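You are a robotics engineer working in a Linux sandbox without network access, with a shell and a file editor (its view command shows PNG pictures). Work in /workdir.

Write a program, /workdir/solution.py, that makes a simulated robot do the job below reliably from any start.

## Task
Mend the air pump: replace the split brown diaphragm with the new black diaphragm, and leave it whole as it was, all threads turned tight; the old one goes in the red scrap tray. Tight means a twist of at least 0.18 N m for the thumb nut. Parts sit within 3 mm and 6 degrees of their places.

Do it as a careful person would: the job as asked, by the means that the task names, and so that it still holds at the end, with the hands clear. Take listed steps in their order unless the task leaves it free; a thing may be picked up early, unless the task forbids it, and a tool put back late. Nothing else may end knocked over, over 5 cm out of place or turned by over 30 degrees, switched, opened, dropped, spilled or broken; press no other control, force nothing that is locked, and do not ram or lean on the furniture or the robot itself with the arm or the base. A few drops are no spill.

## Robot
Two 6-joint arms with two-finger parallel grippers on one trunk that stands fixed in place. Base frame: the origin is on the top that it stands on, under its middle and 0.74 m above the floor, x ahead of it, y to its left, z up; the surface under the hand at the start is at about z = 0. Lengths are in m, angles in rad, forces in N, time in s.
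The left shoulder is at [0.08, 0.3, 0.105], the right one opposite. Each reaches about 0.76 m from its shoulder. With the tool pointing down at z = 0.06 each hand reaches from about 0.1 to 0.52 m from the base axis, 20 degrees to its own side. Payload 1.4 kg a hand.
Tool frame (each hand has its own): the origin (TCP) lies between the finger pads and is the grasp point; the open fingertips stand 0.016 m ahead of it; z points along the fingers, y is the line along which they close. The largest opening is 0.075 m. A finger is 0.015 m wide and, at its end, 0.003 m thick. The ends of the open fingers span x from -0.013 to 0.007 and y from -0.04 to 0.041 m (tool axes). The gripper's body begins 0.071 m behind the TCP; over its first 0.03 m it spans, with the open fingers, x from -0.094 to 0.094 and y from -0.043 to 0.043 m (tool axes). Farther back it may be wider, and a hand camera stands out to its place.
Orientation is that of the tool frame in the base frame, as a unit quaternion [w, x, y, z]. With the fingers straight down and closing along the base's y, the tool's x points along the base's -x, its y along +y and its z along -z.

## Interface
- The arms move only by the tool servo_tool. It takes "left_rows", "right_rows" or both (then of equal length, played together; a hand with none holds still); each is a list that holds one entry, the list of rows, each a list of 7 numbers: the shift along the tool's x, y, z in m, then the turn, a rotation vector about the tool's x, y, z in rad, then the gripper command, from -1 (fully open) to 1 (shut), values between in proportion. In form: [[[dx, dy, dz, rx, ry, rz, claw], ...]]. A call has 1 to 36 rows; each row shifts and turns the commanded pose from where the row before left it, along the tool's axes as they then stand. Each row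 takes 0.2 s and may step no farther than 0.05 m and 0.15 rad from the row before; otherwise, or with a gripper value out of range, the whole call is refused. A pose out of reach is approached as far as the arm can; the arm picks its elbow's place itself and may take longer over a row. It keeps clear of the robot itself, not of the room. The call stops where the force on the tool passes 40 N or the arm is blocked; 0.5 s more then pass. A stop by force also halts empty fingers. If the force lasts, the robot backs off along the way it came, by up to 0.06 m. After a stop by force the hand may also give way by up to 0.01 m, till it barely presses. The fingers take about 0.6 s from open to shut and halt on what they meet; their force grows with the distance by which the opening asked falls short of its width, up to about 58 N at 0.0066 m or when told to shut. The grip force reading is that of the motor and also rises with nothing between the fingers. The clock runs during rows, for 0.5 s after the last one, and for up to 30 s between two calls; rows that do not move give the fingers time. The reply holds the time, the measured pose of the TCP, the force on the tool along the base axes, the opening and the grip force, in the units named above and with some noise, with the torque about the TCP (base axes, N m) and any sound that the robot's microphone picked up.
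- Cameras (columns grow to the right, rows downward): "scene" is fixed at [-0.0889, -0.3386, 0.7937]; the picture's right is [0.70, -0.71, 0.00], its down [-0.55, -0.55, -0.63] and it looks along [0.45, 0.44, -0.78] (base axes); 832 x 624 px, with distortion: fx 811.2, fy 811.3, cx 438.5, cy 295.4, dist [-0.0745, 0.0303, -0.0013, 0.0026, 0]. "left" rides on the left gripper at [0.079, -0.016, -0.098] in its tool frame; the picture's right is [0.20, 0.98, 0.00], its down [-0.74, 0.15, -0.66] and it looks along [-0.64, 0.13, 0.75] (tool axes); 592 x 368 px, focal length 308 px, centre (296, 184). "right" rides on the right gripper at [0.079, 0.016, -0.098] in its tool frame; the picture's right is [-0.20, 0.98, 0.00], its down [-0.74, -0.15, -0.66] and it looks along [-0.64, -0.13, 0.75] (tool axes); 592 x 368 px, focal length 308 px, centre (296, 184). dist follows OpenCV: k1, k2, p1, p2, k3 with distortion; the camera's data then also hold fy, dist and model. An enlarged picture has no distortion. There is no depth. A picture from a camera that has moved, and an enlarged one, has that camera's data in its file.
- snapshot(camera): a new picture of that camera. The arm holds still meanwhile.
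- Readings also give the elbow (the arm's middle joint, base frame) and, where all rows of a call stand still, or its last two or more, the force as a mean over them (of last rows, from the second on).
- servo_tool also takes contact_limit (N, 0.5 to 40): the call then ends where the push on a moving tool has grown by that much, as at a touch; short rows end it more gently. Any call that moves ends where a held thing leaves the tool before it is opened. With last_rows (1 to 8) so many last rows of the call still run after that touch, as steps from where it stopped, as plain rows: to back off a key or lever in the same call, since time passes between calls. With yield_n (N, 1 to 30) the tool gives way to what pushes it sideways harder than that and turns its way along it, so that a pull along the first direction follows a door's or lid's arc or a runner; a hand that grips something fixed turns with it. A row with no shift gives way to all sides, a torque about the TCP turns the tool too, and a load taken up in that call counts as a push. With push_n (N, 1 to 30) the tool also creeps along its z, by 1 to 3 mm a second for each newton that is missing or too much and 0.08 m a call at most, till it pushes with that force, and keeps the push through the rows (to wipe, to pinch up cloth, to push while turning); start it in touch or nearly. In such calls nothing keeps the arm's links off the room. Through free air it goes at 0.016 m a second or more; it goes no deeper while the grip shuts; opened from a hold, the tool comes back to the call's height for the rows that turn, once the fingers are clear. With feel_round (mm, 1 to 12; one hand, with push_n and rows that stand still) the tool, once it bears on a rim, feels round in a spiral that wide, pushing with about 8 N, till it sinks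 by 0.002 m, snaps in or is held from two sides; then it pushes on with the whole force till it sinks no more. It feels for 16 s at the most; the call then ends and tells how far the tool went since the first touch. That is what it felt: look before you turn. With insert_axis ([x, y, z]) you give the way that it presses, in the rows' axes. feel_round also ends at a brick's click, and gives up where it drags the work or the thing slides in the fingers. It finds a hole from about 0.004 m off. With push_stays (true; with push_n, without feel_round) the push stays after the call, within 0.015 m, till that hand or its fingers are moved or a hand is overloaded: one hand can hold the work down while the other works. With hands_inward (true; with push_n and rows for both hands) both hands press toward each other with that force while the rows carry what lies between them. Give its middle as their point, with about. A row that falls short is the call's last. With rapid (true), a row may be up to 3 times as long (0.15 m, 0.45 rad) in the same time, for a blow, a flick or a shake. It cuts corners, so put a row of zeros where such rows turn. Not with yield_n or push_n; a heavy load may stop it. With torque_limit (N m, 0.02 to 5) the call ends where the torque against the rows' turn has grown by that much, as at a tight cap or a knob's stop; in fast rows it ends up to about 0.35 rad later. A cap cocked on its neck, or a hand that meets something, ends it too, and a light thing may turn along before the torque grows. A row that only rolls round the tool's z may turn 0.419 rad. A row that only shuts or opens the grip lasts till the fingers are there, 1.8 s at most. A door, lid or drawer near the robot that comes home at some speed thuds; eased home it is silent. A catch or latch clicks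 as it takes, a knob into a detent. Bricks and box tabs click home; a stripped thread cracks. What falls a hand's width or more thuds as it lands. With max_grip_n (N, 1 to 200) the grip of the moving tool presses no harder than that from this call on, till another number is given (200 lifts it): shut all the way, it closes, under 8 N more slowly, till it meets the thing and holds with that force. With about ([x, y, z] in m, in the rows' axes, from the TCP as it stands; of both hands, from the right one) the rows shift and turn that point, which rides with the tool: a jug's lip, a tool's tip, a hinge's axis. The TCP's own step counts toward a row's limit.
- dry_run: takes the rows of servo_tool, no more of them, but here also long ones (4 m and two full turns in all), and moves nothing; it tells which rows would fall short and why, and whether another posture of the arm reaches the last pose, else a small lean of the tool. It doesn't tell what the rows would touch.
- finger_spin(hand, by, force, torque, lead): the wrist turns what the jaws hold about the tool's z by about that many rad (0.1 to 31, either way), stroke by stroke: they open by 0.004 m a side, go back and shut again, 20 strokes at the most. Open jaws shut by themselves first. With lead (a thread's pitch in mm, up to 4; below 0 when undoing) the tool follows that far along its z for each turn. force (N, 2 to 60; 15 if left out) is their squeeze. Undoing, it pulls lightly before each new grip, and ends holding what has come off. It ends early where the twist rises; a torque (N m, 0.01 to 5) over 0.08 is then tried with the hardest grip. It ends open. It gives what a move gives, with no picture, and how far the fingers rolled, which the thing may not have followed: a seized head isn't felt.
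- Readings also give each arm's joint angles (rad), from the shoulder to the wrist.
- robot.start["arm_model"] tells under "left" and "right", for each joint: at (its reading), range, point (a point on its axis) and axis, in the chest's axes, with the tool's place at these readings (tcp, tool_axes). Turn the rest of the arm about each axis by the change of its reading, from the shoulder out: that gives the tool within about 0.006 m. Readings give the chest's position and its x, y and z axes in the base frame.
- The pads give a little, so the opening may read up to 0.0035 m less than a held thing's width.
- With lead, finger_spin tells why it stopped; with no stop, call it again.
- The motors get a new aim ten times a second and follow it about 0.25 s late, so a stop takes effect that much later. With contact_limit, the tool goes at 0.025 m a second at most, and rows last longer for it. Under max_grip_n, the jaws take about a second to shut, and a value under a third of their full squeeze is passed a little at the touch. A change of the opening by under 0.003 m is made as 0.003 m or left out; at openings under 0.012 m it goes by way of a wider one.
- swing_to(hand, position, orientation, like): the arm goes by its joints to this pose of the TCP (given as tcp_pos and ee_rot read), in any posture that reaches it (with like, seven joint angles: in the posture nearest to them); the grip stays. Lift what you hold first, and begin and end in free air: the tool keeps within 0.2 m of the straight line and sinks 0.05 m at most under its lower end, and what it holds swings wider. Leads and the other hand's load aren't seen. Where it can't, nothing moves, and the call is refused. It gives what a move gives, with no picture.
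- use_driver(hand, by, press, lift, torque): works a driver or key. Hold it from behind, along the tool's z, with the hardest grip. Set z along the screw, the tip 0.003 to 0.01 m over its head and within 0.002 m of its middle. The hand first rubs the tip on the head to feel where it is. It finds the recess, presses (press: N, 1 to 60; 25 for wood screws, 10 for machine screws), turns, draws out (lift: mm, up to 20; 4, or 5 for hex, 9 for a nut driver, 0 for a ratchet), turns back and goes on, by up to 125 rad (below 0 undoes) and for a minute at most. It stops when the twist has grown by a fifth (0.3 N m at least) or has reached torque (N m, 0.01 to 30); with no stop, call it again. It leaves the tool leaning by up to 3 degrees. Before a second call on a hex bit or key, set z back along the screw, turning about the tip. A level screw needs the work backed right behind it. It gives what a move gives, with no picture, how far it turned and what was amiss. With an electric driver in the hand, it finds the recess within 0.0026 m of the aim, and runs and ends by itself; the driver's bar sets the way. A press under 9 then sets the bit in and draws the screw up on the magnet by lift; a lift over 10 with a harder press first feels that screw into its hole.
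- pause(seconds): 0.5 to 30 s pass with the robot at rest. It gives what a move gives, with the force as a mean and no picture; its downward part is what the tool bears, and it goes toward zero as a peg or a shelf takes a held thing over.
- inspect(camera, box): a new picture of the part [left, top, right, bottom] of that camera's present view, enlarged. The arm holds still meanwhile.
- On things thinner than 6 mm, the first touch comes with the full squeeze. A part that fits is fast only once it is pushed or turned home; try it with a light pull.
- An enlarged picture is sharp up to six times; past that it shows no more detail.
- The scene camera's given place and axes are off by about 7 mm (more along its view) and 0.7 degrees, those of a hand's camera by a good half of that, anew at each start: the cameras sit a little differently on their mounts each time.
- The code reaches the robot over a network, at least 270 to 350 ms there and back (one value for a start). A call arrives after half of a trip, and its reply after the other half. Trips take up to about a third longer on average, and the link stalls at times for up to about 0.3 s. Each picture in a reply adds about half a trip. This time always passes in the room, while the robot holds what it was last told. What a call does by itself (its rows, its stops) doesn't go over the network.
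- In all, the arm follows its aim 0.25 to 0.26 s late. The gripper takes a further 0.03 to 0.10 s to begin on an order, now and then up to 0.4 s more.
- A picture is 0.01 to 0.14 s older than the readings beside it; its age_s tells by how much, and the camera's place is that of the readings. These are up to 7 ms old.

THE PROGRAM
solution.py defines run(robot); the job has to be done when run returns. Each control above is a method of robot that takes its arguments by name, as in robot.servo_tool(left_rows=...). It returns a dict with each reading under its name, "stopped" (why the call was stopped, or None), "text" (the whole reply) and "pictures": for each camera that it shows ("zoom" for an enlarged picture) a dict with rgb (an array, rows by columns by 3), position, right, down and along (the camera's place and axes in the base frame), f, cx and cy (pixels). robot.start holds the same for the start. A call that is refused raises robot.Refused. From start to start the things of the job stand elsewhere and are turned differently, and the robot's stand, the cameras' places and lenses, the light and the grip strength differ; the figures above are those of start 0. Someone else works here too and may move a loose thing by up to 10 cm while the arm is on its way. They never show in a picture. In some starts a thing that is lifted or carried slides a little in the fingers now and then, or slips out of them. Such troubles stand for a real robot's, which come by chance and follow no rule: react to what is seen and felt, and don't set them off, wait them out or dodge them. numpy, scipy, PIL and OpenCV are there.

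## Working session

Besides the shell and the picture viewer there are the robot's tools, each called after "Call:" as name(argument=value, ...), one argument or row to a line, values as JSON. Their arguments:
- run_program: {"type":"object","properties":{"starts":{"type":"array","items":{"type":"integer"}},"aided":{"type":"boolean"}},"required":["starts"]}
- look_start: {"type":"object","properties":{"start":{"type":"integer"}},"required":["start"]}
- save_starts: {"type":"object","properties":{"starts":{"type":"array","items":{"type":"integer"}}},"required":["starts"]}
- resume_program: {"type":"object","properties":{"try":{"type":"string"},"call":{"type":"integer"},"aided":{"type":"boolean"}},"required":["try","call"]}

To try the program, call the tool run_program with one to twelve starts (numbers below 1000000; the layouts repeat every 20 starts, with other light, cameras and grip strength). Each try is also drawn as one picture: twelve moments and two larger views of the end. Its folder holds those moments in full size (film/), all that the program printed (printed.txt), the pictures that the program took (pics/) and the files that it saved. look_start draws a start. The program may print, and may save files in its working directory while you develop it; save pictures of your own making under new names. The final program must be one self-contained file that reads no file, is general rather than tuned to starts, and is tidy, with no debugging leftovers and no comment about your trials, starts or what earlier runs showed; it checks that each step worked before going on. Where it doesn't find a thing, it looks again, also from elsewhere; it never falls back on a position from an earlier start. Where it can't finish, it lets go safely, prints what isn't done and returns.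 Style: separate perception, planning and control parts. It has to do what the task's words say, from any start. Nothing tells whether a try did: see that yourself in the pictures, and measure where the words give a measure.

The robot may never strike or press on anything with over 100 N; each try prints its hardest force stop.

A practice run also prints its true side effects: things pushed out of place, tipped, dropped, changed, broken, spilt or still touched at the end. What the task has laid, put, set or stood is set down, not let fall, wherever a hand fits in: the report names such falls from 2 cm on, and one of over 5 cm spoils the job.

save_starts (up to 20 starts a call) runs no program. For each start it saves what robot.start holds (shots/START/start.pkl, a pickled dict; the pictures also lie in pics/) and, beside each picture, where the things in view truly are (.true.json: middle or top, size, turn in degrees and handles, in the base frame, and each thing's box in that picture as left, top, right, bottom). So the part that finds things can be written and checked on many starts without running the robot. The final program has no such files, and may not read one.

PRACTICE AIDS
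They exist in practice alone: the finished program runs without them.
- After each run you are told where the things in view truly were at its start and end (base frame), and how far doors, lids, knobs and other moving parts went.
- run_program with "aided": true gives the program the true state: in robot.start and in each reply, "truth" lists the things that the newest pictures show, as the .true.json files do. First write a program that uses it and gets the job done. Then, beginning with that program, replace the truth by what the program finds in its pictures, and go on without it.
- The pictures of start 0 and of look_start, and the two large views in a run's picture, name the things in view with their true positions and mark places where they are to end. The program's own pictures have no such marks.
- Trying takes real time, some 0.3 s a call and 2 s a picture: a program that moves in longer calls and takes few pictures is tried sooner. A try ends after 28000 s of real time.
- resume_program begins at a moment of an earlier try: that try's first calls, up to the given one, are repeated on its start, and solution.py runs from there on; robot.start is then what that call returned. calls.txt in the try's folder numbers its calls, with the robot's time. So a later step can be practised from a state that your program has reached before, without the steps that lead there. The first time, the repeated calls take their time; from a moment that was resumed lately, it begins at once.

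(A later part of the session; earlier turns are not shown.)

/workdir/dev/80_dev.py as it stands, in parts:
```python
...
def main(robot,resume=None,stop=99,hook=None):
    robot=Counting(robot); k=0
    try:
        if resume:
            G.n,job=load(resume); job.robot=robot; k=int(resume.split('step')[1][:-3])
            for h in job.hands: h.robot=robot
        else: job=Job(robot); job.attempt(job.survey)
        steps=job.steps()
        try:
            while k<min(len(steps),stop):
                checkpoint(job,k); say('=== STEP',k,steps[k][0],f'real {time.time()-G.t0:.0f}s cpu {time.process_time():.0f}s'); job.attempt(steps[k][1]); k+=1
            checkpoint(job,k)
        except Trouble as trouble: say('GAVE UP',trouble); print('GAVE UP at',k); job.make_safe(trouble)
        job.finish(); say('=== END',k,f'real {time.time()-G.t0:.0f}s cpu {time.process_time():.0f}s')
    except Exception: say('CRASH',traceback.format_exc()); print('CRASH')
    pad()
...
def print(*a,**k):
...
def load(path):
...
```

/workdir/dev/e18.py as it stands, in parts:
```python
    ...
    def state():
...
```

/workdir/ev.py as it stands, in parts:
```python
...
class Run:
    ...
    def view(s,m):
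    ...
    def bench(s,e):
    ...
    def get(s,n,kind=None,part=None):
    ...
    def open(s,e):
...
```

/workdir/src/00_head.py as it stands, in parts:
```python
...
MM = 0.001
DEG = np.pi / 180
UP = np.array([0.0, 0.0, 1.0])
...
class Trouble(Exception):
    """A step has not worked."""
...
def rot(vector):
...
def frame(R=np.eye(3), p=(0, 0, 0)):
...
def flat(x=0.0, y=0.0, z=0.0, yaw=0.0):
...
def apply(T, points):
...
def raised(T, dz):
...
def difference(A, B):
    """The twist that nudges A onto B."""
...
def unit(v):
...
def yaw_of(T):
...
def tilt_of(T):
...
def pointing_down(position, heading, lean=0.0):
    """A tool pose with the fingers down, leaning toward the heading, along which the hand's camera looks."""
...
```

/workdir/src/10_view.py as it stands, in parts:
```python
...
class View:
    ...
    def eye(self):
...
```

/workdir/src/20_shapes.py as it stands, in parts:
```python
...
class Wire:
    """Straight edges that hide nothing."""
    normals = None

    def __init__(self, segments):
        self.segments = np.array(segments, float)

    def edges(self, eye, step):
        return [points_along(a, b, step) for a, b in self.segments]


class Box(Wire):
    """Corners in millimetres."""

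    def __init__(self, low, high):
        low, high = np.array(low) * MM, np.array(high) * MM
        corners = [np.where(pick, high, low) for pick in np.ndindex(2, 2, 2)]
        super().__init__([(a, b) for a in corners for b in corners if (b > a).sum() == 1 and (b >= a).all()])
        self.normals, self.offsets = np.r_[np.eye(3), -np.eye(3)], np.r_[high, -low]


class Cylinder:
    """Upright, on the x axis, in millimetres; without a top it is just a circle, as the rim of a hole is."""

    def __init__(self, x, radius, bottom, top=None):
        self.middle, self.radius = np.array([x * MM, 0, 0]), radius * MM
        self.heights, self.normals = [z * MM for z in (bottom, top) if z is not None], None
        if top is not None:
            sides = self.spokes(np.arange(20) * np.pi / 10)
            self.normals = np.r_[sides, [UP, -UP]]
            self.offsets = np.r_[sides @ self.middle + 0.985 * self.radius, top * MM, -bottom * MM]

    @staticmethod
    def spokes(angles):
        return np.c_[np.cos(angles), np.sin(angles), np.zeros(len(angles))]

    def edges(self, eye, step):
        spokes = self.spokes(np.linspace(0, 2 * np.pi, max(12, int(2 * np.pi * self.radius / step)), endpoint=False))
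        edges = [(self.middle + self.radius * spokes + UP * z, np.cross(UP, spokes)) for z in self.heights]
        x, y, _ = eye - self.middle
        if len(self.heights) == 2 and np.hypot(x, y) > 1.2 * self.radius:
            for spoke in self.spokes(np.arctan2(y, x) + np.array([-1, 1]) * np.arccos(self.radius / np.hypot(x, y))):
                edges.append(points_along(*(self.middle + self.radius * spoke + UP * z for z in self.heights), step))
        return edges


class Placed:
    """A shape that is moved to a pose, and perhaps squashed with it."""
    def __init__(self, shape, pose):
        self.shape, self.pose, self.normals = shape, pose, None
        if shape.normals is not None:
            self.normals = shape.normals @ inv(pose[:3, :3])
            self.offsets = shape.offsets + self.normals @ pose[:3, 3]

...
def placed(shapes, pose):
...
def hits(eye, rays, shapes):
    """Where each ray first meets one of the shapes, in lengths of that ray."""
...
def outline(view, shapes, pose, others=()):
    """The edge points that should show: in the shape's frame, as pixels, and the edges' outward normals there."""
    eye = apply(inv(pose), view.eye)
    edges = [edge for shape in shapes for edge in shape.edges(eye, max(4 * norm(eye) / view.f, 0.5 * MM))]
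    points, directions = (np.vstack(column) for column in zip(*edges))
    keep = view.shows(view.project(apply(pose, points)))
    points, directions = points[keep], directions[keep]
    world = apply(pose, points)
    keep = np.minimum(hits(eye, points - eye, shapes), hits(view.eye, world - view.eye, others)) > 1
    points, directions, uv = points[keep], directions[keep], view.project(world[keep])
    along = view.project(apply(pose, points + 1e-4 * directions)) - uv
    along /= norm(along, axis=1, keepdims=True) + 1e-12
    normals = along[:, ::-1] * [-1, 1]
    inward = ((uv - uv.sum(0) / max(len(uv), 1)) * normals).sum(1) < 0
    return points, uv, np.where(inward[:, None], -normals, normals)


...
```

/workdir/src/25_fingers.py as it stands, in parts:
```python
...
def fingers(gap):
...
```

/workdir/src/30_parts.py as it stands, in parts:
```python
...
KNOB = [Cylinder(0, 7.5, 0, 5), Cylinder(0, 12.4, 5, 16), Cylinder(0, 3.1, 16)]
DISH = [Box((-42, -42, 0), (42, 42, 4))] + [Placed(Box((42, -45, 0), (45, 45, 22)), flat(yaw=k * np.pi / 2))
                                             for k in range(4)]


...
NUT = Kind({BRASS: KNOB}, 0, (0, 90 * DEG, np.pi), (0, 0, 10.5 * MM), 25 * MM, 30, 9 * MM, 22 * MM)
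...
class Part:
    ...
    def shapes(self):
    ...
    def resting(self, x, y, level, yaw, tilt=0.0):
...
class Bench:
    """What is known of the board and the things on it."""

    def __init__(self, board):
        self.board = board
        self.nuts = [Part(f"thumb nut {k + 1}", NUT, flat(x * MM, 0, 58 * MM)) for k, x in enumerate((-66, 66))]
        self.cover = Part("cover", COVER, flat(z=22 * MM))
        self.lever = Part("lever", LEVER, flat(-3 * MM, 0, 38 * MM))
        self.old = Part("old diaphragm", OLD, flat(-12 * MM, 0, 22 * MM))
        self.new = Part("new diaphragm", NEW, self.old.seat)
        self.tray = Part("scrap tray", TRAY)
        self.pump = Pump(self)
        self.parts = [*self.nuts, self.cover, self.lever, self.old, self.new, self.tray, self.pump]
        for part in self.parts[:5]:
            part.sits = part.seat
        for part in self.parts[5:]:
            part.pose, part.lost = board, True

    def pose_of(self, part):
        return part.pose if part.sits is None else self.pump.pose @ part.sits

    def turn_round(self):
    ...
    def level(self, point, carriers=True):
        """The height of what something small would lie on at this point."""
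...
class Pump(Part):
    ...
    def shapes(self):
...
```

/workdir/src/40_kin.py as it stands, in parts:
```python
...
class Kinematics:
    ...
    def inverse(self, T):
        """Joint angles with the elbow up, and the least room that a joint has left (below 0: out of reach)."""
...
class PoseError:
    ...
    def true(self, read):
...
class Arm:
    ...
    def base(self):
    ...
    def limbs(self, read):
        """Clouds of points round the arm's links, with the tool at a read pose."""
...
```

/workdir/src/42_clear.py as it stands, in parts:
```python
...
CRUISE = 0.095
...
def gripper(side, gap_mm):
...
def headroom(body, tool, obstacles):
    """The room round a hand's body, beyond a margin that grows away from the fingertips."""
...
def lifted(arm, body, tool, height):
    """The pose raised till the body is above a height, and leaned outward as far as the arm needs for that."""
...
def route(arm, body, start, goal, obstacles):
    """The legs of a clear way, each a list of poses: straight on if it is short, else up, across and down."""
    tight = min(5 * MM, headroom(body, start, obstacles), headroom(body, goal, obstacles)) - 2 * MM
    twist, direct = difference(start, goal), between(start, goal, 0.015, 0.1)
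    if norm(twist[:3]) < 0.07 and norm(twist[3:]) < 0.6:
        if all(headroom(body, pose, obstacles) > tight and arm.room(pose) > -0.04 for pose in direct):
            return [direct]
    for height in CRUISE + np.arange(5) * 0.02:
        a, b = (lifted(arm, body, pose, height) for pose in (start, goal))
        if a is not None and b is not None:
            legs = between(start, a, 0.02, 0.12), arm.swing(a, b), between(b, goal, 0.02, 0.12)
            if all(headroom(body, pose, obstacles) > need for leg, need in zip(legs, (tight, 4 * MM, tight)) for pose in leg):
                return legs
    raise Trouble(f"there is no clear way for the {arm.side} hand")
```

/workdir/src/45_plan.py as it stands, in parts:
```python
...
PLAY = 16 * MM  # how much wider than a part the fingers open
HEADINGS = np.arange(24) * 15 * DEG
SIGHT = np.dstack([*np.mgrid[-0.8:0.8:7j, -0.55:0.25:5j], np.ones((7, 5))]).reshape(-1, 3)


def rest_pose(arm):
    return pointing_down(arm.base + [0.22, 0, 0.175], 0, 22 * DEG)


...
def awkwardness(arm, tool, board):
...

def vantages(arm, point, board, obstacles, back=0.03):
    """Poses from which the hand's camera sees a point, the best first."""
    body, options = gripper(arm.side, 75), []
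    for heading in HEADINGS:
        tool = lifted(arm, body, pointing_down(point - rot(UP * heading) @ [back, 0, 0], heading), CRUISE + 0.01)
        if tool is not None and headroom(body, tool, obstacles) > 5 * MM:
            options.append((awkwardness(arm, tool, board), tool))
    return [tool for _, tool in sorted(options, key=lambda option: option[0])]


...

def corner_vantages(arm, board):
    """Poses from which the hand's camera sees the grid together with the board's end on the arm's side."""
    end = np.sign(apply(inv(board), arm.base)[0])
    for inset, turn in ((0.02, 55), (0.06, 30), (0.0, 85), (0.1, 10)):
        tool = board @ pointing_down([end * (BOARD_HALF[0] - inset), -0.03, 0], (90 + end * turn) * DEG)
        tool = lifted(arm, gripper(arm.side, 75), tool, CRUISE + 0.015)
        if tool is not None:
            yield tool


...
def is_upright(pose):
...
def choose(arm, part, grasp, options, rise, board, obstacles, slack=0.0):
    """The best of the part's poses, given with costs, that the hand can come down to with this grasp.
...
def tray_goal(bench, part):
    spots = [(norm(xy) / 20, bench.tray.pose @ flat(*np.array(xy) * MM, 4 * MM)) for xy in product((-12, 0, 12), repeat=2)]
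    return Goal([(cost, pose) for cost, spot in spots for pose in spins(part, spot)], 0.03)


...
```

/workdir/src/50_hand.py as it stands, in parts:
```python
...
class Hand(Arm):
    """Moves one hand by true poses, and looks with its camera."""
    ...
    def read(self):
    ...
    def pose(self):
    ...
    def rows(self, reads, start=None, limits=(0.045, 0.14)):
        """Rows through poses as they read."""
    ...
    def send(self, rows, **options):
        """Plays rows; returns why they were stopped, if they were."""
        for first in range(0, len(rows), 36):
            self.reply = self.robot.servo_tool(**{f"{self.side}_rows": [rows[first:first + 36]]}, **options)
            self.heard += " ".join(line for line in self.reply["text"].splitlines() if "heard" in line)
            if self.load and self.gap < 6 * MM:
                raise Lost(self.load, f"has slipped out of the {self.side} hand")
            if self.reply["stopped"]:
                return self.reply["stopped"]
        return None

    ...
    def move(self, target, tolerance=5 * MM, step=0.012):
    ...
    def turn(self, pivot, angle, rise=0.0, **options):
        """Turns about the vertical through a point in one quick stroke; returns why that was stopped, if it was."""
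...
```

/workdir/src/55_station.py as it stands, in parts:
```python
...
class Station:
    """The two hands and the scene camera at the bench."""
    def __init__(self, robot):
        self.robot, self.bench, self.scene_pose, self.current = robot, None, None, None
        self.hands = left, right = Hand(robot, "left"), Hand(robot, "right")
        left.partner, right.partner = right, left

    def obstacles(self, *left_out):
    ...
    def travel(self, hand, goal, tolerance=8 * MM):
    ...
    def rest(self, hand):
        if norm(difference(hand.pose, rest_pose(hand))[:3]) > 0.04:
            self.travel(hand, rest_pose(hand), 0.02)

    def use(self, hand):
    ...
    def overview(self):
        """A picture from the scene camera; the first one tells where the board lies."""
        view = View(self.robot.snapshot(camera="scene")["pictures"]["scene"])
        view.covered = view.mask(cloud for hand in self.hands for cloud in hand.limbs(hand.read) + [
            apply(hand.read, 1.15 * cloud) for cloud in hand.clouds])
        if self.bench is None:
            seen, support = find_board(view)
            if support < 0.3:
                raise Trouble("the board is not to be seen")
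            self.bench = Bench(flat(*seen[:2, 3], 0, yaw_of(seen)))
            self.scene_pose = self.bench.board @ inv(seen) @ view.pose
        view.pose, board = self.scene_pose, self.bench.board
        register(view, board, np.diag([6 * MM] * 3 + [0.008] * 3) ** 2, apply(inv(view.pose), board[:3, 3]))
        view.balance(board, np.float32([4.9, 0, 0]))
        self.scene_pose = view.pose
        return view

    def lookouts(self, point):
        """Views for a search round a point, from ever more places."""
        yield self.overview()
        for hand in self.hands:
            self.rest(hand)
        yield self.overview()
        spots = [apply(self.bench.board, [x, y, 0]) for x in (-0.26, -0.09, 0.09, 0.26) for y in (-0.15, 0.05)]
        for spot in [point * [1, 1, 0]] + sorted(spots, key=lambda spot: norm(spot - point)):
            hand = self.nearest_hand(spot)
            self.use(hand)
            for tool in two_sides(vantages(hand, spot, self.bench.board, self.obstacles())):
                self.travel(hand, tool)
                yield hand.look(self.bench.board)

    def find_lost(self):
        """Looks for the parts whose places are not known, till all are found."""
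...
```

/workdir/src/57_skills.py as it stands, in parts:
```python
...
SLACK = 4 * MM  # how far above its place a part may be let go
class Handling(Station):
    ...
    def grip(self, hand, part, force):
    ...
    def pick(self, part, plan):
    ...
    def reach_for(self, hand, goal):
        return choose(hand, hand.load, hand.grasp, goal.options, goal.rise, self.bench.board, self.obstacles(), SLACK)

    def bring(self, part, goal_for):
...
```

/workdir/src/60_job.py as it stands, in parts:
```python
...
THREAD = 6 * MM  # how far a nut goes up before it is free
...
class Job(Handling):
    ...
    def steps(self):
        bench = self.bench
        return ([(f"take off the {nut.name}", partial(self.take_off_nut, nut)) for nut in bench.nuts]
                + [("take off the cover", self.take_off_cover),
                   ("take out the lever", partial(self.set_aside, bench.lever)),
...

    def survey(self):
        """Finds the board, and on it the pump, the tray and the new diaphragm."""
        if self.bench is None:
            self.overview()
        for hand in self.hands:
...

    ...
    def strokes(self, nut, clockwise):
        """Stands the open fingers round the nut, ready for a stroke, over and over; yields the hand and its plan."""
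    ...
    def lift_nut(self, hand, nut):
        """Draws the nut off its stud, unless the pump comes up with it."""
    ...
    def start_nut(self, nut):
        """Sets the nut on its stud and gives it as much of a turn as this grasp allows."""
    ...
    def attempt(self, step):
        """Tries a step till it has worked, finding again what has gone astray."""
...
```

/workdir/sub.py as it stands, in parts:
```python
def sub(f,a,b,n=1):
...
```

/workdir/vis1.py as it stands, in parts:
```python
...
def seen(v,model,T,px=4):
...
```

```bash
cd /workdir && cat t32.py; echo ------; cat t15.py; echo ------; cat sub.py st.sh tr.sh ev.py; ls runs | tail -12; ls shots/0; python3 -c "
import json;print(json.dumps(json.load(open('shots/0/pics/000_scene.true.json')))[:3000])"
```

```text
__name__='x'
exec(open('t15.py').read().split('INNER=')[0])
def world(s):
    d=things(s); f=Fake(pickle.load(open(f'shots/{s}/start.pkl','rb'))); H=[Hand(f,k) for k in('left','right')]
    b=d['grey project board']; bench=Bench(flat(*b['centre'][:2],0,b['yaw']*DEG)); c=d['air pump chassis']; bench.pump.pose=flat(*c['centre'][:2],.009,c['yaw']*DEG)
    t=d.get('red scrap tray'); bench.tray.pose=flat(*t['centre'][:2],.009,t['yaw']*DEG) if t else bench.board@flat(.215,-.06,.009)
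    n=d.get('new black diaphragm')
    if n:
        tl=n['tilt']*DEG; bench.new.pose=bench.new.resting(*n['centre'][:2],.009 if tl==0 else 0,np.pi if tl<1 else n['yaw']*DEG,tl)
    else: bench.new.pose=bench.board@flat(-.2,-.08,.009)
    return H,bench
if sys.argv[0]=='t32.py':
  for s in (0,5,9,12,13):
    H,bench=world(s)
    for p in bench.nuts+[bench.cover,bench.lever]: p.sits=None
    for a,b in(H,H[::-1]):
        t=time.time(); pu=list(pulls(a,bench.old,bench.pose_of(bench.old),surroundings(bench,H,bench.old))); t1=time.time()
        ho=list(holds(b,bench.pump.pose,surroundings(bench,H))) if pu else []
        import collections
        print(s,a.side,len(pu),len(ho),round(t1-t,1),round(time.time()-t1,1),dict(collections.Counter(tuple((h.spot*1e3).astype(int).tolist()[:2]) for h in ho)))
------
exec(open('off.py').read())
np.set_printoptions(precision=2,suppress=True,linewidth=200)
class Fake:
    def __init__(s,start): s.start=start
    def snapshot(s,camera): return {'pictures':{camera:s.start['pictures'][camera]}}
def things(s):
    d={}
    for c in('left','right','scene'):
        for t in json.load(open(f'shots/{s}/pics/000_{c}.true.json'))['things']: d[t['name']]=t
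    return d
INNER=[Cylinder(-66,3,22,67),Cylinder(66,3,22,67),Cylinder(-44,6,22,38),Cylinder(-44,3,38,49),Box((22,-19,22),(52,19,30)),Box((27,-10,30),(47,10,34))]
OLD=[Cylinder(-12,14,22,36),Cylinder(-12,2.6,36,48)]
inner=Solid(INNER); full=Solid(INNER+OLD+[Box((-78,-28,0),(78,28,18))])
def azimuth(h,p): return np.arctan2(*(p-h.kinematics.base)[1::-1])
def holds(h,P):
    out=[]; g=gripper(0,h.side)
    for x,y,z in[(12,0,22),(12,-17,22),(12,17,22),(-34,-18,22),(-34,18,22),(37,0,34),(-48,-18,22),(-48,18,22),(60,-17,22),(60,17,22)]:
        c=np.array([28*x+22*12,28*y])/12; res=12*norm(np.maximum(np.abs(c)-[78,28],0))*MM; p=apply(P,np.array([x,y,z])*MM)
        for a,lean,roll in product(range(-60,61,20),(25,40,55,68),(-100,-70,-35,0,35,70,100)):
            R=pointing_down([0,0,0],azimuth(h,p)+a*DEG,lean*DEG)[:3,:3]@rot([0,0,roll*DEG])
            tips=np.array([(x_,y_,16) for x_ in(-4.5,5.5) for y_ in(-3,3)])*MM@R.T
            T=frame(R,p-np.r_[tips.mean(0)[:2],tips[:,2].min()])
            if apply(T,g.points)[:,2].min()<.018 or h.room(T)<0.05 or h.room(raised(T,.05))<0: continue
            c=headroom(g,T,[(full,P)])
            if c>.002: out.append((res,c,(x,y,a,lean,roll),T))
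    return out
def pulls(h,P):
    out=[]; p=apply(P,[-.012,0,.042]); g=gripper(38,h.side)
    for a,lean in product(range(-110,111,20),(-8,0,8,16,24)):
        T=pointing_down(p,azimuth(h,p)+a*DEG,lean*DEG)
        if h.room(T)<0 or h.room(raised(T,.055))<0: continue
        c=headroom(g,T,[(inner,P)])
        if c>.002: out.append((c,(a,lean),T))
    return out
if __name__=='__main__':
  for s in (0,1,4,5,7,9,12,13,16,17,19):
    f=Fake(pickle.load(open(f'shots/{s}/start.pkl','rb'))); H={k:Hand(f,k) for k in('left','right')}; c=things(s)['air pump chassis']; P=flat(*c['centre'][:2],.009,c['yaw']*DEG)
    for a,b in(('left','right'),('right','left')):
        t=time.time(); pu=pulls(H[a],P)
        if not pu: continue
        ho=holds(H[b],P); best={}
        for res,c,k,T in ho:
            if k[:2] in best and best[k[:2]][0]>12: continue
            for c2,k2,T2 in pu:
                d=clearance(gripper(0,b),T,gripper(38,a),T2)
                if d*1e3>best.get(k[:2],[0])[0]: best[k[:2]]=(round(d*1e3,1),k[2:],k2,round(res,2))
        print(s,a,len(pu),len(ho),round(time.time()-t),{k:v for k,v in best.items() if v[0]>3})
------
def sub(f,a,b,n=1):
    import glob
    f=glob.glob(f'/workdir/src/{f}*')[0] if f[0].isdigit() else f
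    s=open(f).read(); assert s.count(a)>=1,('missing',f,a); assert n!=1 or s.count(a)==1,('multiple',f,a); open(f,'w').write(s.replace(a,b))
#!/bin/bash
# st.sh RUN : step/trouble summary of all starts in a run
for d in /workdir/runs/${1}*; do echo "## $(basename $d) $(grep '=== STEP' $d/trace.txt | awk '{printf "%s:%s ",$4,$1}')"; grep -E '!!!|CRASH|GAVE UP|=== END|Error|Refused' $d/trace.txt | sed 's/  */ /g; s/!!! Trouble: //' | uniq -f1 -c | sed 's/^ *1 / /; s/^ *\([0-9]*\)  / x\1 /' | cut -c1-${W:-130} | head -${N:-12}; done
#!/bin/bash
# tr.sh run-prefix [from-call [to-call]] : trace without servo lines unless V=1
d=$(ls -d /workdir/runs/${1}* | tail -1); echo $d
awk -v a=${2:-0} -v b=${3:-99999} '($1+0>=a && $1+0<=b) || $1!~/^[0-9]/' $d/trace.txt | { if [ -z "$V" ]; then grep -v '^ *[0-9]* *> '; else cat; fi; } | { if [ -z "$L" ]; then grep -v '^ *[0-9]* *look [lr][a-z]*  '; else cat; fi; } | sed 's/\([^ ]\)  */\1 /g; s/\[ /[/g; s/ \]/]/g' | cut -c1-${W:-170}
import os; os.environ['OMP_NUM_THREADS']='1'
import glob,pickle,json,sys,time
_cwd=os.getcwd(); os.makedirs('/tmp/ev',exist_ok=True); os.chdir('/tmp/ev')
exec(open('/workdir/off.py').read()); os.chdir(_cwd)
search,sight_seated,sight_held=_search,_seated,_held
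class Run:
    def __init__(s,prefix):
        s.dir=sorted(glob.glob(f'/workdir/runs/{prefix}*'))[-1]; s.events=[]
        with open(s.dir+'/events.pkl','rb') as f:
            while True:
                try: s.events.append(pickle.load(f))
                except EOFError: break
        s.pics=[]
        for j in sorted(glob.glob(s.dir+'/pics/*.json')):
            if j.endswith('true.json'): continue
            d=json.load(open(j)); s.pics.append((j[:-4]+'png',d))
        s.key=np.array([np.r_[d['position'],np.array(d['along'])*.1,d['f']*1e-4] for _,d in s.pics])
        s.calls=[l.split()[-1] for l in open(s.dir+'/calls.txt')]
    def file(s,m):
        k=np.r_[m['given'][:3,3],m['given'][:3,2]*.1,m['f']*1e-4]; d=norm(s.key-k,axis=1); c=np.nonzero(d<d.min()+2e-6)[0]
        if len(c)>1:
            idx=sum(x in('snapshot','inspect') for x in s.calls[:m['n']])+2; c=[c[np.abs(c-idx).argmin()]]
        return s.pics[c[0]]
    def view(s,m):
        f,d=s.file(m); d=dict(d,rgb=cv2.imread(f)[:,:,::-1]); v=View(d); v.pose=m['pose'].copy(); v.grey=m['grey']; v.registered=m['registered']; v.covered=cv2.imdecode(m['covered'],0); v.tool=m['tool']; v.n=m['n']; v.file=f; return v
    def bench(s,e):
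        b=Bench(e['bench']['board'])
        for p,d in zip(b.parts,e['bench']['parts']): p.__dict__.update(d)
        return b
    def get(s,n,kind=None,part=None):
        e=next(e for e in s.events if e['views'][-1]['n']>=n and kind in(None,e['kind']) and (part is None or part in e['part'])); return s.open(e)
    def open(s,e):
        b=s.bench(e) if e['bench'] else Bench(np.eye(4)); return [s.view(m) for m in e['views']],next(p for p in b.parts if p.name==e['part']),b,e
def label(im,t): cv2.putText(im,t,(4,16),0,.55,(0,0,0),3); cv2.putText(im,t,(4,16),0,.55,(255,255,255),1); return im
def gim(a,sc=1): return cv2.resize(cv2.cvtColor(np.clip(a*255,0,255).astype(np.uint8),cv2.COLOR_GRAY2BGR),None,fx=sc,fy=sc)
035_start4
036_start4
037_start4
038_start12
038_start4
038_start5
039_start0
039_start11
039_start12
039_start13
039_start4
039_start5
pics
start.pkl
{"time_s": 0.0, "things": [{"name": "air pump chassis", "centre": [0.308, 0.07, 0.043], "size": [0.156, 0.056, 0.067], "yaw": -110.0, "tilt": 0, "foot_top_z": [0.009, 0.076], "box": [381, 295, 478, 400]}, {"name": "air pump cover", "centre": [0.308, 0.07, 0.049], "size": [0.156, 0.056, 0.036], "yaw": -110.0, "tilt": 0, "foot_top_z": [0.031, 0.067], "box": [379, 259, 480, 390]}, {"name": "new black diaphragm", "centre": [0.266, 0.217, 0.022], "size": [0.028, 0.028, 0.026], "yaw": -105.0, "tilt": 0, "foot_top_z": [0.009, 0.035], "box": [311, 279, 334, 302]}, {"name": "thumb nut", "centre": [0.33, 0.132, 0.075], "size": [0.026, 0.026, 0.016], "yaw": -110.0, "tilt": 0, "foot_top_z": [0.067, 0.083], "box": [393, 256, 415, 278]}, {"name": "thumb nut", "centre": [0.285, 0.008, 0.075], "size": [0.026, 0.026, 0.016], "yaw": -110.0, "tilt": 0, "foot_top_z": [0.067, 0.083], "box": [440, 337, 464, 362]}, {"name": "scrap", "top":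 [0.29, -0.181, 0.013], "size": [0.084, 0.084], "yaw": -92.0}, {"name": "red scrap tray", "centre": [0.29, -0.181, 0.02], "size": [0.09, 0.09, 0.022], "yaw": -92.0, "tilt": 0, "foot_top_z": [0.009, 0.031], "box": [527, 430, 626, 539]}, {"name": "orange towel", "centre": [0.439, 0.519, 0.022], "corners": [[0.329, 0.584, 0.005], [0.358, 0.391, 0.005], [0.534, 0.493, 0.034], [0.455, 0.646, 0.016]], "top_z": 0.075, "own_corners": [[0.529, 0.53, 0.003], [0.446, 0.619, 0.003], [0.355, 0.63, 0.022], [0.358, 0.391, 0.005]], "lies_open": 0.3, "box": [200, 68, 338, 194]}, {"name": "grey project board", "centre": [0.358, 0.032, 0.005], "size": [0.6, 0.29, 0.009], "yaw": -92.0, "tilt": 0, "foot_top_z": [0.0, 0.009], "box": [240, 161, 756, 592]}, {"name": "air pump leaflet", "centre": [0.638, 0.029, 0.133], "size": [0.42, 0.193, 0.265], "yaw": -93.0, "tilt": 0, "foot_top_z": [0.0, 0.265], "box": [465, -28, 855, 347]}, {"name": "cream laundry basket", "centre": [0.59, -0.685, 0.045], "size": [0.36, 0.28, 0.09], "yaw": 90.0, "tilt": 0, "foot_top_z": [0.0, 0.09]}]}
```

```bash
cd /workdir && cat off.py | head -40 && cat > /tmp/e1.py <<'EOF'
exec(open('/workdir/sub.py').read())
# tray model
sub('20','''    """Straight edges that hide nothing."""
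    normals = None
''','''    """Straight edges that hide nothing."""
    normals, sharp = None, True
''')
sub('20','''    """Corners in millimetres."""

    def __init__(self, low, high):
        low, high = np.array(low) * MM, np.array(high) * MM
''','''    """Corners in millimetres; the edges of one that is not sharp are not looked for in pictures."""

    def __init__(self, low, high, sharp=True):
        low, high, self.sharp = np.array(low) * MM, np.array(high) * MM, sharp
''')
sub('20','''as the rim of a hole is."""

''','''as the rim of a hole is."""
    sharp = True

''')
sub('20','self.shape, self.pose, self.normals = shape, pose, None','self.shape, self.pose, self.normals, self.sharp = shape, pose, None, shape.sharp')
sub('20','''    edges = [edge for shape in shapes for edge in shape.edges(eye, max(4 * norm(eye) / view.f, 0.5 * MM))]
''','''    step = max(4 * norm(eye) / view.f, 0.5 * MM)
    edges = [edge for shape in shapes if shape.sharp for edge in shape.edges(eye, step)]
''')
sub('30','''DISH = [Box((-42, -42, 0), (42, 42, 4))] + [Placed(Box((42, -45, 0), (45, 45, 22)), flat(yaw=k * np.pi / 2))
                                             for k in range(4)]
''','''WALL = [Box((41.5, -44, 0), (44, 44, 21), sharp=False), Wire(np.array([[(44, -34, 21), (44, 34, 21)]]) * MM)]
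DISH = [Box((-42, -42, 0), (42, 42, 4), sharp=False)] + sum((placed(WALL, flat(yaw=k * np.pi / 2)) for k in range(4)), [])
''')
sub('45','''np.array(xy) * MM, 4 * MM))''','''np.array(xy) * MM, 7 * MM))''')
sub('57','''        return choose(hand, hand.load, hand.grasp, goal.options, goal.rise, self.bench.board, self.obstacles(), SLACK)
''','''        best = partial(choose, hand, hand.load, hand.grasp, goal.options, goal.rise, self.bench.board, self.obstacles())
        return best() or best(SLACK)
''')
# rest pose
sub('45','''def rest_pose(arm):
    return pointing_down(arm.base + [0.22, 0, 0.175], 0, 22 * DEG)
''','''def rest_pose(arm, board):
    """Drawn in, and swung outward as long as that keeps the hand near the board."""
    poses = [flat(*arm.base, azimuth * DEG * np.sign(arm.base[1])) @ pointing_down([0.22, 0, 0.175], 0, 22 * DEG)
             for azimuth in (45, 30, 15, 0)]
    return next((pose for pose in poses if abs((inv(board) @ pose)[0, 3]) < 0.52), poses[-1])
''')
sub('55','''        if norm(difference(hand.pose, rest_pose(hand))[:3]) > 0.04:
            self.travel(hand, rest_pose(hand), 0.02)
''','''        pose = rest_pose(hand, self.bench.board)
        if norm(difference(hand.pose, pose)[:3]) > 0.04:
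            self.travel(hand, pose, 0.02)

    def rest_both(self):
        for hand in sorted(self.hands, key=lambda hand: hand is not self.current):
            self.rest(hand)
''')
sub('55','''        for hand in self.hands:
            self.rest(hand)
        yield''','''        self.rest_both()
        yield''')
sub('60','''        for hand in self.hands:
            self.rest(hand)
        self.find_lost()''','''        self.rest_both()
        self.find_lost()''')
sub('60','''        for hand in self.hands:
            self.rest(hand)
            hand.open(old''','''        self.rest_both()
        for hand in self.hands:
            hand.open(old''')
sub('60','''        for hand in self.hands:
            self.rest(hand)


def run''','''        self.rest_both()


def run''')
sub('50','''            if self.load and self.gap < 6 * MM:
''','''            if self.load and (self.gap < 6 * MM or "left the tool" in (self.reply["stopped"] or "")):
''')
EOF
python3 /tmp/e1.py; grep -h -o "heard[^\"]*" runs/039_start*/trace.txt | sed 's/  */ /g' | cut -c1-110 | sort | uniq -c | sort -rn | head; grep -h "left the tool" runs/039*/trace.txt | cut -c1-400; ./st.sh 039
```

```text
import glob,pickle,json,sys,time
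exec(''.join(open(f).read() for f in sorted(glob.glob('/workdir/src/*.py')))+open('/workdir/dev/80_dev.py').read())
def loadlog(run): return pickle.load(open(glob.glob(f'/workdir/runs/{run}*/log.pkl')[0],'rb'))
def mkview(e):
    T=e['given']; v=View(dict(f=e['f'],cx=e['centre'][0]+.5,cy=e['centre'][1]+.5,rgb=e['rgb'],right=T[:3,0],down=T[:3,1],along=T[:3,2],position=T[:3,3])); v.pose=e['pose'].copy(); v.registered=e['registered']; v.tool=v.pose@inv(e['mount']); return v
def canvas(v,sc=2): return cv2.resize(v.rgb[:,:,::-1],None,fx=sc,fy=sc,interpolation=cv2.INTER_CUBIC)
def dots(im,uv,col,sc=2,r=10):
    for u in uv:
        if np.abs(u).max()<5000: cv2.circle(im,tuple(int(x) for x in((u+.5)*sc-.5)*16),r,col,-1,cv2.LINE_AA,4)
def drawgrid(im,v,B,sc=2):
    P=[[x,y,.009] for x in np.arange(-.28,.281,.04) for y in np.arange(-.145,.145,.004)]+[[x,y,.009] for y in np.arange(-.115,.13,.04) for x in np.arange(-.3,.3,.004)]
    dots(im,v.project(apply(B,P)),(255,0,255),sc,9)
def tile(ims,cols,out):
    h=max(i.shape[0] for i in ims); w=max(i.shape[1] for i in ims); M=np.zeros(((len(ims)+cols-1)//cols*h,cols*w,3),np.uint8)
    for k,i in enumerate(ims): M[k//cols*h:k//cols*h+i.shape[0],k%cols*w:k%cols*w+i.shape[1]]=i
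    cv2.imwrite(out,M)
def drawfit(im,v,shapes,T,sc=2,others=()):
    P,uv,n=outline(v,shapes,T,others); d,q=nearest_edges(v,uv,n,1.); ok=(np.abs(d)<1.2)&(q>.3)
    dots(im,uv[ok],(0,255,0),sc); dots(im,uv[~ok],(0,0,255),sc); return im
def paramfit(x0,sig,build,reaches=(4,3,2,1.5,1,1,1)):
    """build(x)-> list of (view,shapes,T,others); fits params by edge distance"""
    x=np.array(x0,float); sig=np.array(sig,float)
    for reach in reaches:
        H=np.diag(sig**-2.); g=-(x-x0)/sig**2; base=build(x); pert=[build(x+np.eye(len(x))[k]*sig[k]*1e-4) for k in range(len(x))]
        for j,(v,sh,T,oth) in enumerate(base):
            eye=apply(inv(T),v.eye); step=max(3*norm(eye)/v.f,.0004)*1.0137
            def pts(v,sh,T):
                eye=apply(inv(T),v.eye); e=[e for s in sh for e in s.edges(eye,step)]; return [np.vstack(c) for c in zip(*e)]
            P,D=pts(v,sh,T); keep=visible(v,apply(T,P),oth)&~hidden(P,eye,sh); P,D=P[keep],D[keep]
            uv=v.project(apply(T,P)); a=v.project(apply(T,P+1e-4*D))-uv; a/=norm(a,axis=1,keepdims=True)+1e-12; n=a[:,::-1]*[-1,1]
            d,q=nearest_edges(v,uv,n,reach); J=np.zeros((len(P),len(x)))
            for k in range(len(x)):
                v2,s2,T2,_=pert[k][j]; P2=pts(v2,s2,T2)[0]
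                if len(P2)==len(keep): J[:,k]=((v2.project(apply(T2,P2[keep]))-uv)*n).sum(1)/(sig[k]*1e-4)
            J[np.abs(J*sig).max(1)>3000]=0
            w=J.T*q/(1+(d/reach)**2)**2/4; H+=w@J; g+=w@d
        x=x+np.linalg.solve(H,g)
    return x,np.sqrt(np.diag(inv(H)))
def reposed(v,T): w=copy(v); w.pose=T; return w
      3 heard: pop']
      1 heard: snap']
 483     > r 14r [294.   17.8 131.1] F [ 0.1 -1.8 -1.3] Mz 0.04 gap 43.7 stopped in row 11 (right hand): the held thing left the tool; the commanded pose is now the measured one ['stopped in row 11 (right hand): the held thing left the tool; the commanded pose is now the measured one']
 483 !!! Trouble: the right hand was held up (stopped in row 11 (right hand): the held thing left the tool; the commanded pose is now the measured one).
## 039_start0 0:31 1:137 2:243 3:265 4:297 
 x8 338 the left hand was held up (it fell short).
 x 347 GAVE UP the left hand was held up (it fell short)
 x 357 === END 4 real 650s cpu 41s
## 039_start11 0:62 1:172 2:279 3:302 4:323 
 x4 21 the new diaphragm has moved.
 x 351 the old diaphragm does not come off.
 x7 356 there is no clear way for the left hand.
 x 357 GAVE UP there is no clear way for the left hand
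 x 357 CRASH Traceback (most recent call last):
 x job.finish(); say('=== END',k,f'real {time.time()-G.t0:.0f}s cpu {time.process_time():.0f}s')
## 039_start12 0:33 1:138 2:243 3:264 4:284 
 x8 301 there is no clear way for the left hand.
 x 336 GAVE UP there is no clear way for the left hand
 x 336 === END 4 real 622s cpu 62s
## 039_start13 
 x8 19 a place is out of the hand's sight.
 x 20 CRASH Traceback (most recent call last):
## 039_start4 0:95 1:206 2:312 3:334 4:358 5:404 6:439 7:471 
 x 54 there is no clear way for the left hand.
 x 483 the right hand was held up (stopped in row 11 (right hand): the held thing left the tool; the commanded pose is now the mea
 x 486 the pump is not to be seen where it was.
 x 487 the cover has slipped out of the right hand.
 x5 490 no hand can move the cover.
 x 490 GAVE UP no hand can move the cover
 x 490 === END 7 real 898s cpu 68s
## 039_start5 
 x8 23 a place is out of the hand's sight.
 x 24 CRASH Traceback (most recent call last):
```

```bash
cd /workdir && cat > hs.py <<'EOF'
# offline kinematic harness: python3 hs.py [-v] layouts...   (vision stubbed, belief == truth)
import os; os.environ['OMP_NUM_THREADS']='1'
import glob,pickle,json,sys,time,traceback,types
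exec(''.join(open(f).read() for f in sorted(glob.glob('/workdir/src/*.py'))))
np.set_printoptions(precision=2,suppress=True,linewidth=200)
V='-v' in sys.argv
def things(s):
    d={}
    for c in('left','right','scene'):
        for t in json.load(open(f'/workdir/shots/{s}/pics/000_{c}.true.json'))['things']: d[t['name']]=t
    return d
def ypr(T): return np.round(Rotation.from_matrix(T[:3,:3]@np.diag([-1.,1,-1])).as_euler('ZYX',degrees=True)).astype(int)
def ps(T): return f"({T[0,3]*1e3:.0f},{T[1,3]*1e3:.0f},{T[2,3]*1e3:.0f})y{yaw_of(T)/DEG:.0f}t{tilt_of(T)/DEG:.0f}"
class Sim:
    class Refused(Exception): pass
    def __init__(s,start):
        s.start=start; s.state={k:v for k,v in start.items() if k!='pictures'}; s.n=0; s.log=[]; s.job=None; s.near=9; s.pulling=False
    def note(s,*a):
        s.log.append(' '.join(map(str,a)))
        if V: print(s.n,*a)
    def dry_run(s,**k): return dict(text='ok')
    def servo_tool(s,**k):
        s.n+=1; side='left' if 'left_rows' in k else 'right'; h=s.job.hands[side=='right']; rows=k[side+'_rows'][0]
        T=h.read if h.aim is None else None; text=''
        if 'rapid' not in k: assert all(norm(r[:3])<=.05 and norm(r[3:6])<=.15 for r in rows)
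        if h.aim is None and not getattr(h,'was',False):
            for r in rows:
                T=T@frame(rot(r[3:6]),r[:3]); room=h.kinematics.inverse(T)[1]
                if room<-.09: s.note('!short',side,ps(T),round(room,2)); break
            if not s.pulling:
                sp=[np.vstack([np.linspace(c[:27].mean(0),c[27:].mean(0),5) for c in g.limbs(t)]) for g,t in((h,T),(h.partner,h.partner.read))]
                s.near=min(s.near,cKDTree(sp[0]).query(sp[1])[0].min())
            x,y,z,w=Rotation.from_matrix(T[:3,:3]).as_quat(); s.state[side+'_ee_rot']=[w,x,y,z]; s.state[side+'_tcp_pos']=list(T[:3,3])
        else: text='heard: pop snap'
        h.was=h.aim is not None and not np.allclose(h.aim,h.read,atol=1e-5)
        g=rows[-1][6]; gap=.0375*(1-g)
        if g==1:
            b=s.job.bench
            for p in b.parts[:6]:
                if p is h.load or not p.lost and norm(apply(inv(h.pose)@b.pose_of(p),p.kind.pinch)[1:]-[0,.009])<.016 and abs(apply(inv(h.pose)@b.pose_of(p),p.kind.pinch)[0])<(.07 if p.period else .015) and not(p.sits is not None and b.pump.closed and p in(b.lever,b.old,b.new)): gap=p.kind.width
        s.state[side+'_finger_gap']=gap; s.state[side+'_wrist_torque']=[0,0,.5 if h.aim is not None else 0]
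        return dict(s.state,stopped=None,text=text)
def fakeview(h):
    v=types.SimpleNamespace(tool=h.pose,pose=h.pose@h.mount); v.eye=v.pose[:3,3]
    if h.load: h.load.pose=h.pose@h.grasp
    h.robot.n+=1; return v
Hand.look=lambda h,b:fakeview(h); Hand.close_up=lambda h,v,p:v; Hand.picture=fakeview
def _cal(s,h):
    s.travel(h,next(iter(corner_vantages(h,s.bench.board))),.02); h.calibrated=True
Station.calibrate=_cal
class Sighting:
    def __init__(s,judges,guess,*a): s.pose=guess; s.good=True; s.score=1; s.found=50
def judges_of(views,part,bench): return [types.SimpleNamespace(view=v) for v in views]
def search(views,part,bench): return Sighting(None,part.pose)
def sight_seated(views,part,bench): return Sighting(None,bench.pump.pose@part.sits)
def sight_held(views,part,tool,*a): return Sighting(None,tool)
def sight_stud(views,nut,bench): return nut.seat
def pump_stays_down(*a): return True
def covers(*a): return False
def Likeness(*a): return lambda pose:(1,1)
def _over(s): return None
Station.overview=_over
def _unscrew(s,nut):
    for hand,plan in islice(s.strokes(nut,False),1):
        s.robot.note('strokes',hand.side,round((plan.high-plan.low)/DEG),'lean',round(np.arccos(-plan.grasp[2,2])/DEG))
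        s.grip(hand,nut,30); hand.turn(s.bench.pose_of(nut)[:3,3],plan.high-plan.low); s.lift_nut(hand,nut)
Job.unscrew=_unscrew
def _fit(s,nut):
    if nut.sits is None: s.start_nut(nut)
    for hand,plan in islice(s.strokes(nut,True),1):
        s.grip(hand,nut,30); hand.turn(s.bench.pose_of(nut)[:3,3],plan.low-plan.high); hand.open(.041); hand.move(raised(hand.pose,.025)); nut.sits=nut.seat
Job.fit_nut=_fit
def wrapm(cls,name,before=None,after=None):
    f=getattr(cls,name)
    def g(s,*a,**k):
        if before: before(s,*a)
        r=f(s,*a,**k)
        if after: after(s,*a)
        return r
    setattr(cls,name,g)
wrapm(Handling,'pick',lambda s,p,plan:s.robot.note('pick',p.name,plan.arm.side[0],ps(plan.pick.pose),ypr(plan.pick.tool)))
def settle(s,hand,reach,rise):
    p=s._p
    if not p.period and not is_upright(p.pose):
        t=tilt_of(p.pose); yaw=np.arctan2(p.pose[1,2],p.pose[0,2]); lv=s.bench.level(p.pose[:3,3])
        p.pose=p.resting(*p.pose[:2,3],lv,yaw,0 if t<(50 if p.kind is not NUT else 35)*DEG else 131*DEG if p.kind is not NUT else np.pi/2)
wrapm(Handling,'set_down',lambda s,h,r,rise:(setattr(s,'_p',h.load),s.robot.note('down',h.load.name,ps(r.pose),ypr(r.tool))),settle)
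wrapm(Handling,'engage',lambda s,h,p,r:s.robot.note('engage',p.name,h.side[0],ypr(r.tool)))
wrapm(Job,'hold_down',lambda s,h:s.robot.note('hold',h.arm.side[0],h.spot*1e3,ypr(h.tool)))
wrapm(Job,'pull_off',lambda s:setattr(s.robot,'pulling',True),lambda s:setattr(s.robot,'pulling',False))
def world(s):
    d=things(s); sim=Sim(pickle.load(open(f'/workdir/shots/{s}/start.pkl','rb'))); job=sim.job=Job(sim)
    b=d['grey project board']; bench=job.bench; bench.lay(flat(*b['centre'][:2],0,b['yaw']*DEG)); c=d['air pump chassis']; bench.pump.pose=flat(*c['centre'][:2],.009,c['yaw']*DEG)
    t=d.get('red scrap tray'); bench.tray.pose=flat(*t['centre'][:2],.009,t['yaw']*DEG) if t else bench.board@flat(.215,-.06,.009)
    n=d.get('new black diaphragm')
    if n:
        tl=n['tilt']*DEG; bench.new.pose=bench.new.resting(*n['centre'][:2],.009 if tl==0 else 0,{5:np.pi,6:np.pi}.get(s,n['yaw']*DEG),tl)
    else: bench.new.pose=bench.board@flat(-.2,-.08,.009)
    for p in bench.parts: p.lost=False
    return sim,job
def play(s,prepare=None,first=0):
    sim,job=world(s); t=time.time(); k=0
    if prepare: prepare(job)
    try:
        for k,(name,step) in list(enumerate(job.steps()))[first:]:
            if V: print('==',name)
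            step()
        job.rest_both(); res='ok'
    except Trouble as e: res=f'FAIL step {k}: {e}'; V and traceback.print_exc()
    print(s,res,f'{time.time()-t:.0f}s near{sim.near*1e3:.0f} picks',sum(l.startswith('pick') for l in sim.log),[l for l in sim.log if l[0]=='!'][:2] or '',flush=True)
    return sim,job
if sys.argv[0].endswith('hs.py'):
    for s in [int(a) for a in sys.argv[1:] if a!='-v']: play(s)
EOF
cat > /tmp/e2.py <<'EOF'
exec(open('/workdir/sub.py').read())
sub('30','''    def __init__(self, board):
        self.board = board
        self.nuts''','''    def __init__(self):
        self.board = None
        self.nuts''')
sub('30','''            part.sits = part.seat
        for part in self.parts[5:]:
''','''            part.sits = part.seat

    def lay(self, board):
        """Takes the board's pose; the loose things are yet to be found on it."""
        self.board = board
        for part in (self.new, self.tray, self.pump):
''')
sub('55','self.robot, self.bench, self.scene_pose, self.current = robot, None, None, None','self.robot, self.bench, self.scene_pose, self.current = robot, Bench(), None, None')
sub('55','if self.bench is None:','if self.bench.board is None:')
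sub('55','self.bench = Bench(flat(*seen[:2, 3], 0, yaw_of(seen)))','self.bench.lay(flat(*seen[:2, 3], 0, yaw_of(seen)))')
sub('60','if self.bench is None:','if self.bench.board is None:')
sub('60','''        return ([(f"take off''','''        return ([("find the pump, the tray and the new diaphragm", self.survey)]
                + [(f"take off''')
sub('60','''        """Finds the board, and on it the pump, the tray and the new diaphragm."""
''','')
sub('/workdir/ev.py',"b=Bench(e['bench']['board'])","b=Bench(); b.lay(e['bench']['board'])")
sub('/workdir/ev.py',"Bench(np.eye(4))","Bench()")
sub('/workdir/dev/80_dev.py',"else: job=Job(robot); job.attempt(job.survey)","else: job=Job(robot)")
sub('/workdir/dev/80_dev.py',"k=int(resume.split('step')[1][:-3])","k=int(resume.split('step')[1][:-3])+('runs/039' in resume)")
EOF
python3 /tmp/e2.py; (python3 hs.py 0 1 2 3 4 5 6 7 8 9 > /tmp/a.txt 2>&1 &  python3 hs.py 10 11 12 13 14 15 16 17 18 19 > /tmp/b.txt 2>&1; wait); cat /tmp/a.txt /tmp/b.txt | cut -c1-220
```

```text
0 FAIL step 1: the left hand has no place for the thumb nut 1 3s near447 picks 0 
1 FAIL step 1: the left hand has no place for the thumb nut 1 3s near430 picks 0 
2 FAIL step 1: the left hand has no place for the thumb nut 1 3s near487 picks 0 
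3 FAIL step 1: the left hand has no place for the thumb nut 1 3s near416 picks 0 
4 FAIL step 1: the left hand has no place for the thumb nut 1 3s near405 picks 0 
5 FAIL step 0: there is no clear way for the left hand 1s near512 picks 0 
6 FAIL step 1: the left hand has no place for the thumb nut 1 3s near466 picks 0 
7 FAIL step 1: the left hand has no place for the thumb nut 1 3s near458 picks 0 
8 FAIL step 1: the left hand has no place for the thumb nut 1 3s near490 picks 0 
9 FAIL step 1: the left hand has no place for the thumb nut 1 3s near429 picks 0 
10 FAIL step 1: the left hand has no place for the thumb nut 1 3s near423 picks 0 
11 FAIL step 1: the right hand has no place for the thumb nut 1 3s near314 picks 0 
12 FAIL step 1: the right hand has no place for the thumb nut 1 3s near347 picks 0 
13 FAIL step 0: a place is out of the hand's sight 1s near512 picks 0 
14 FAIL step 1: the left hand has no place for the thumb nut 1 3s near458 picks 0 
15 FAIL step 1: the left hand has no place for the thumb nut 1 3s near404 picks 0 
16 FAIL step 1: the left hand has no place for the thumb nut 1 3s near438 picks 0 
17 FAIL step 1: the right hand has no place for the thumb nut 1 3s near331 picks 0 
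18 FAIL step 1: the left hand has no place for the thumb nut 1 3s near497 picks 0 
19 FAIL step 1: the right hand has no place for the thumb nut 1 3s near358 picks 0 
```

```bash
cd /workdir && cat > /tmp/e3.py <<'EOF'
exec(open('/workdir/sub.py').read())
sub('/workdir/hs.py','''def _unscrew(s,nut):
''','''def _unscrew(s,nut):
    nut.sits=raised(nut.seat,THREAD)
''')
s=open('/workdir/src/45_plan.py').read()
a=s.index('def vantages('); b=s.index('def corner_vantages')
s=s[:a]+'''def in_sight(arm, body, tool, point):
    """Whether the hand's camera has a point well within its picture, and past the fingers."""
    eye = arm.mount[:3, 3]
    rays = apply(inv(tool), point + np.array([(0, 0, 0), (1, 1, 0), (1, -1, 0), (-1, 1, 0), (-1, -1, 0)]) * 0.012) - eye
    x, y, z = (rays @ arm.mount[:3, :3]).T
    return ((np.abs(x) < 0.8 * z) & (np.abs(y) < 0.55 * z) & (hits(eye, rays, body.shapes[:4]) > 1)).all()


def vantages(arm, point, board, obstacles, back=0.03):
    """The best pose from which the hand's camera sees a point, and the best one that looks from another side."""
    body, options = gripper(arm.side, 75), []
    for heading, (farther, aside) in product(HEADINGS, STANDS):
        tool = pointing_down(point - rot(UP * heading) @ [back + farther, aside, 0], heading)
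        tool = lifted(arm, body, tool, CRUISE + 0.01) if 0.13 < norm((tool[:3, 3] - arm.base)[:2]) < 0.6 else None
        if tool is not None and in_sight(arm, body, tool, point):
            options.append((awkwardness(arm, tool, board) + 12 * np.hypot(farther, aside), tool))
    tools, sides = [], []
    for _, tool in sorted(options, key=lambda option: option[0]):
        side = unit(((tool @ arm.mount)[:3, 3] - point)[:2])
        if len(tools) < 2 and all(side @ other < 0.5 for other in sides) and headroom(body, tool, obstacles) > 10 * MM:
            tools, sides = tools + [tool], sides + [side]
    if not tools:
        raise Trouble(f"a place is out of the {arm.side} hand's sight")
    return tools


'''+s[b:]
s=s.replace('''HEADINGS = np.arange(24) * 15 * DEG
''','''HEADINGS = np.arange(24) * 15 * DEG
STANDS = (0, 0), (0.06, 0), (0.13, 0), (0, 0.1), (0, -0.1), (0.06, 0.15), (0.06, -0.15)
''')
open('/workdir/src/45_plan.py','w').write(s)
import re
for f in ('55_station','60_job'):
    s=open(f'/workdir/src/{f}.py').read()
    s=re.sub(r'two_sides\((vantages\(.*?self\.obstacles\(\)(?:, 0\.08)?\))\)',r'\1',s)
    open(f'/workdir/src/{f}.py','w').write(s)
sub('42','''            if all(headroom(body, pose, obstacles) > need for leg, need in zip(legs, (tight, 4 * MM, tight)) for pose in leg):
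''','''            if all(headroom(body, pose, obstacles) > tight for leg in legs for pose in leg):
''')
EOF
python3 /tmp/e3.py; grep -n "vantages(" src/*.py | cut -c1-170; cat > all.sh <<'EOF'
#!/bin/bash
cd /workdir; (python3 hs.py 0 1 2 3 4 5 6 7 8 9 > /tmp/a.txt 2>&1 &  python3 hs.py 10 11 12 13 14 15 16 17 18 19 > /tmp/b.txt 2>&1; wait); cat /tmp/a.txt /tmp/b.txt | cut -c1-220
EOF
chmod +x all.sh; ./all.sh
```

```text
src/45_plan.py:40:def vantages(arm, point, board, obstacles, back=0.03):
src/45_plan.py:58:def corner_vantages(arm, board):
src/55_station.py:44:        for tool in corner_vantages(hand, self.bench.board):
src/55_station.py:84:            for tool in vantages(hand, spot, self.bench.board, self.obstacles()):
src/55_station.py:141:        self.travel(hand, vantages(hand, point, self.bench.board, self.obstacles())[0])
src/55_station.py:149:        for tool in vantages(hand, part.pose[:3, 3], self.bench.board, self.obstacles(), 0.08):
src/60_job.py:135:        self.travel(hand, vantages(hand, bench.pump.pose[:3, 3], bench.board, self.obstacles())[0])
src/60_job.py:174:                self.travel(hand, vantages(hand, look_spot(hand, bench.pump), bench.board, self.obstacles())[0])
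0 ok 32s near176 picks 7 
1 FAIL step 5: the left hand was held up (it fell short) 20s near383 picks 2 
2 FAIL step 5: the right hand was held up (it fell short) 20s near364 picks 2 
3 ok 31s near261 picks 7 
4 ok 31s near191 picks 7 
5 FAIL step 5: the right hand was held up (it fell short) 20s near398 picks 2 
6 ok 35s near321 picks 9 
7 ok 28s near208 picks 7 
8 FAIL step 5: the left hand was held up (it fell short) 17s near413 picks 2 
9 FAIL step 5: the left hand has no place for the old diaphragm 19s near395 picks 2 
10 ok 31s near200 picks 7 
11 FAIL step 5: the left hand was held up (it fell short) 18s near314 picks 2 
12 FAIL step 5: the left hand was held up (it fell short) 15s near347 picks 2 
13 FAIL step 6: there is no clear way for the left hand 20s near296 picks 3 
14 FAIL step 5: the left hand was held up (it fell short) 19s near351 picks 2 
15 FAIL step 5: the left hand was held up (it fell short) 20s near308 picks 2 
16 FAIL step 5: the left hand was held up (it fell short) 20s near332 picks 2 
17 FAIL step 5: the left hand was held up (it fell short) 18s near331 picks 2 
18 ok 30s near254 picks 7 
19 FAIL step 5: the right hand was held up (it fell short) 17s near358 picks 2 
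```

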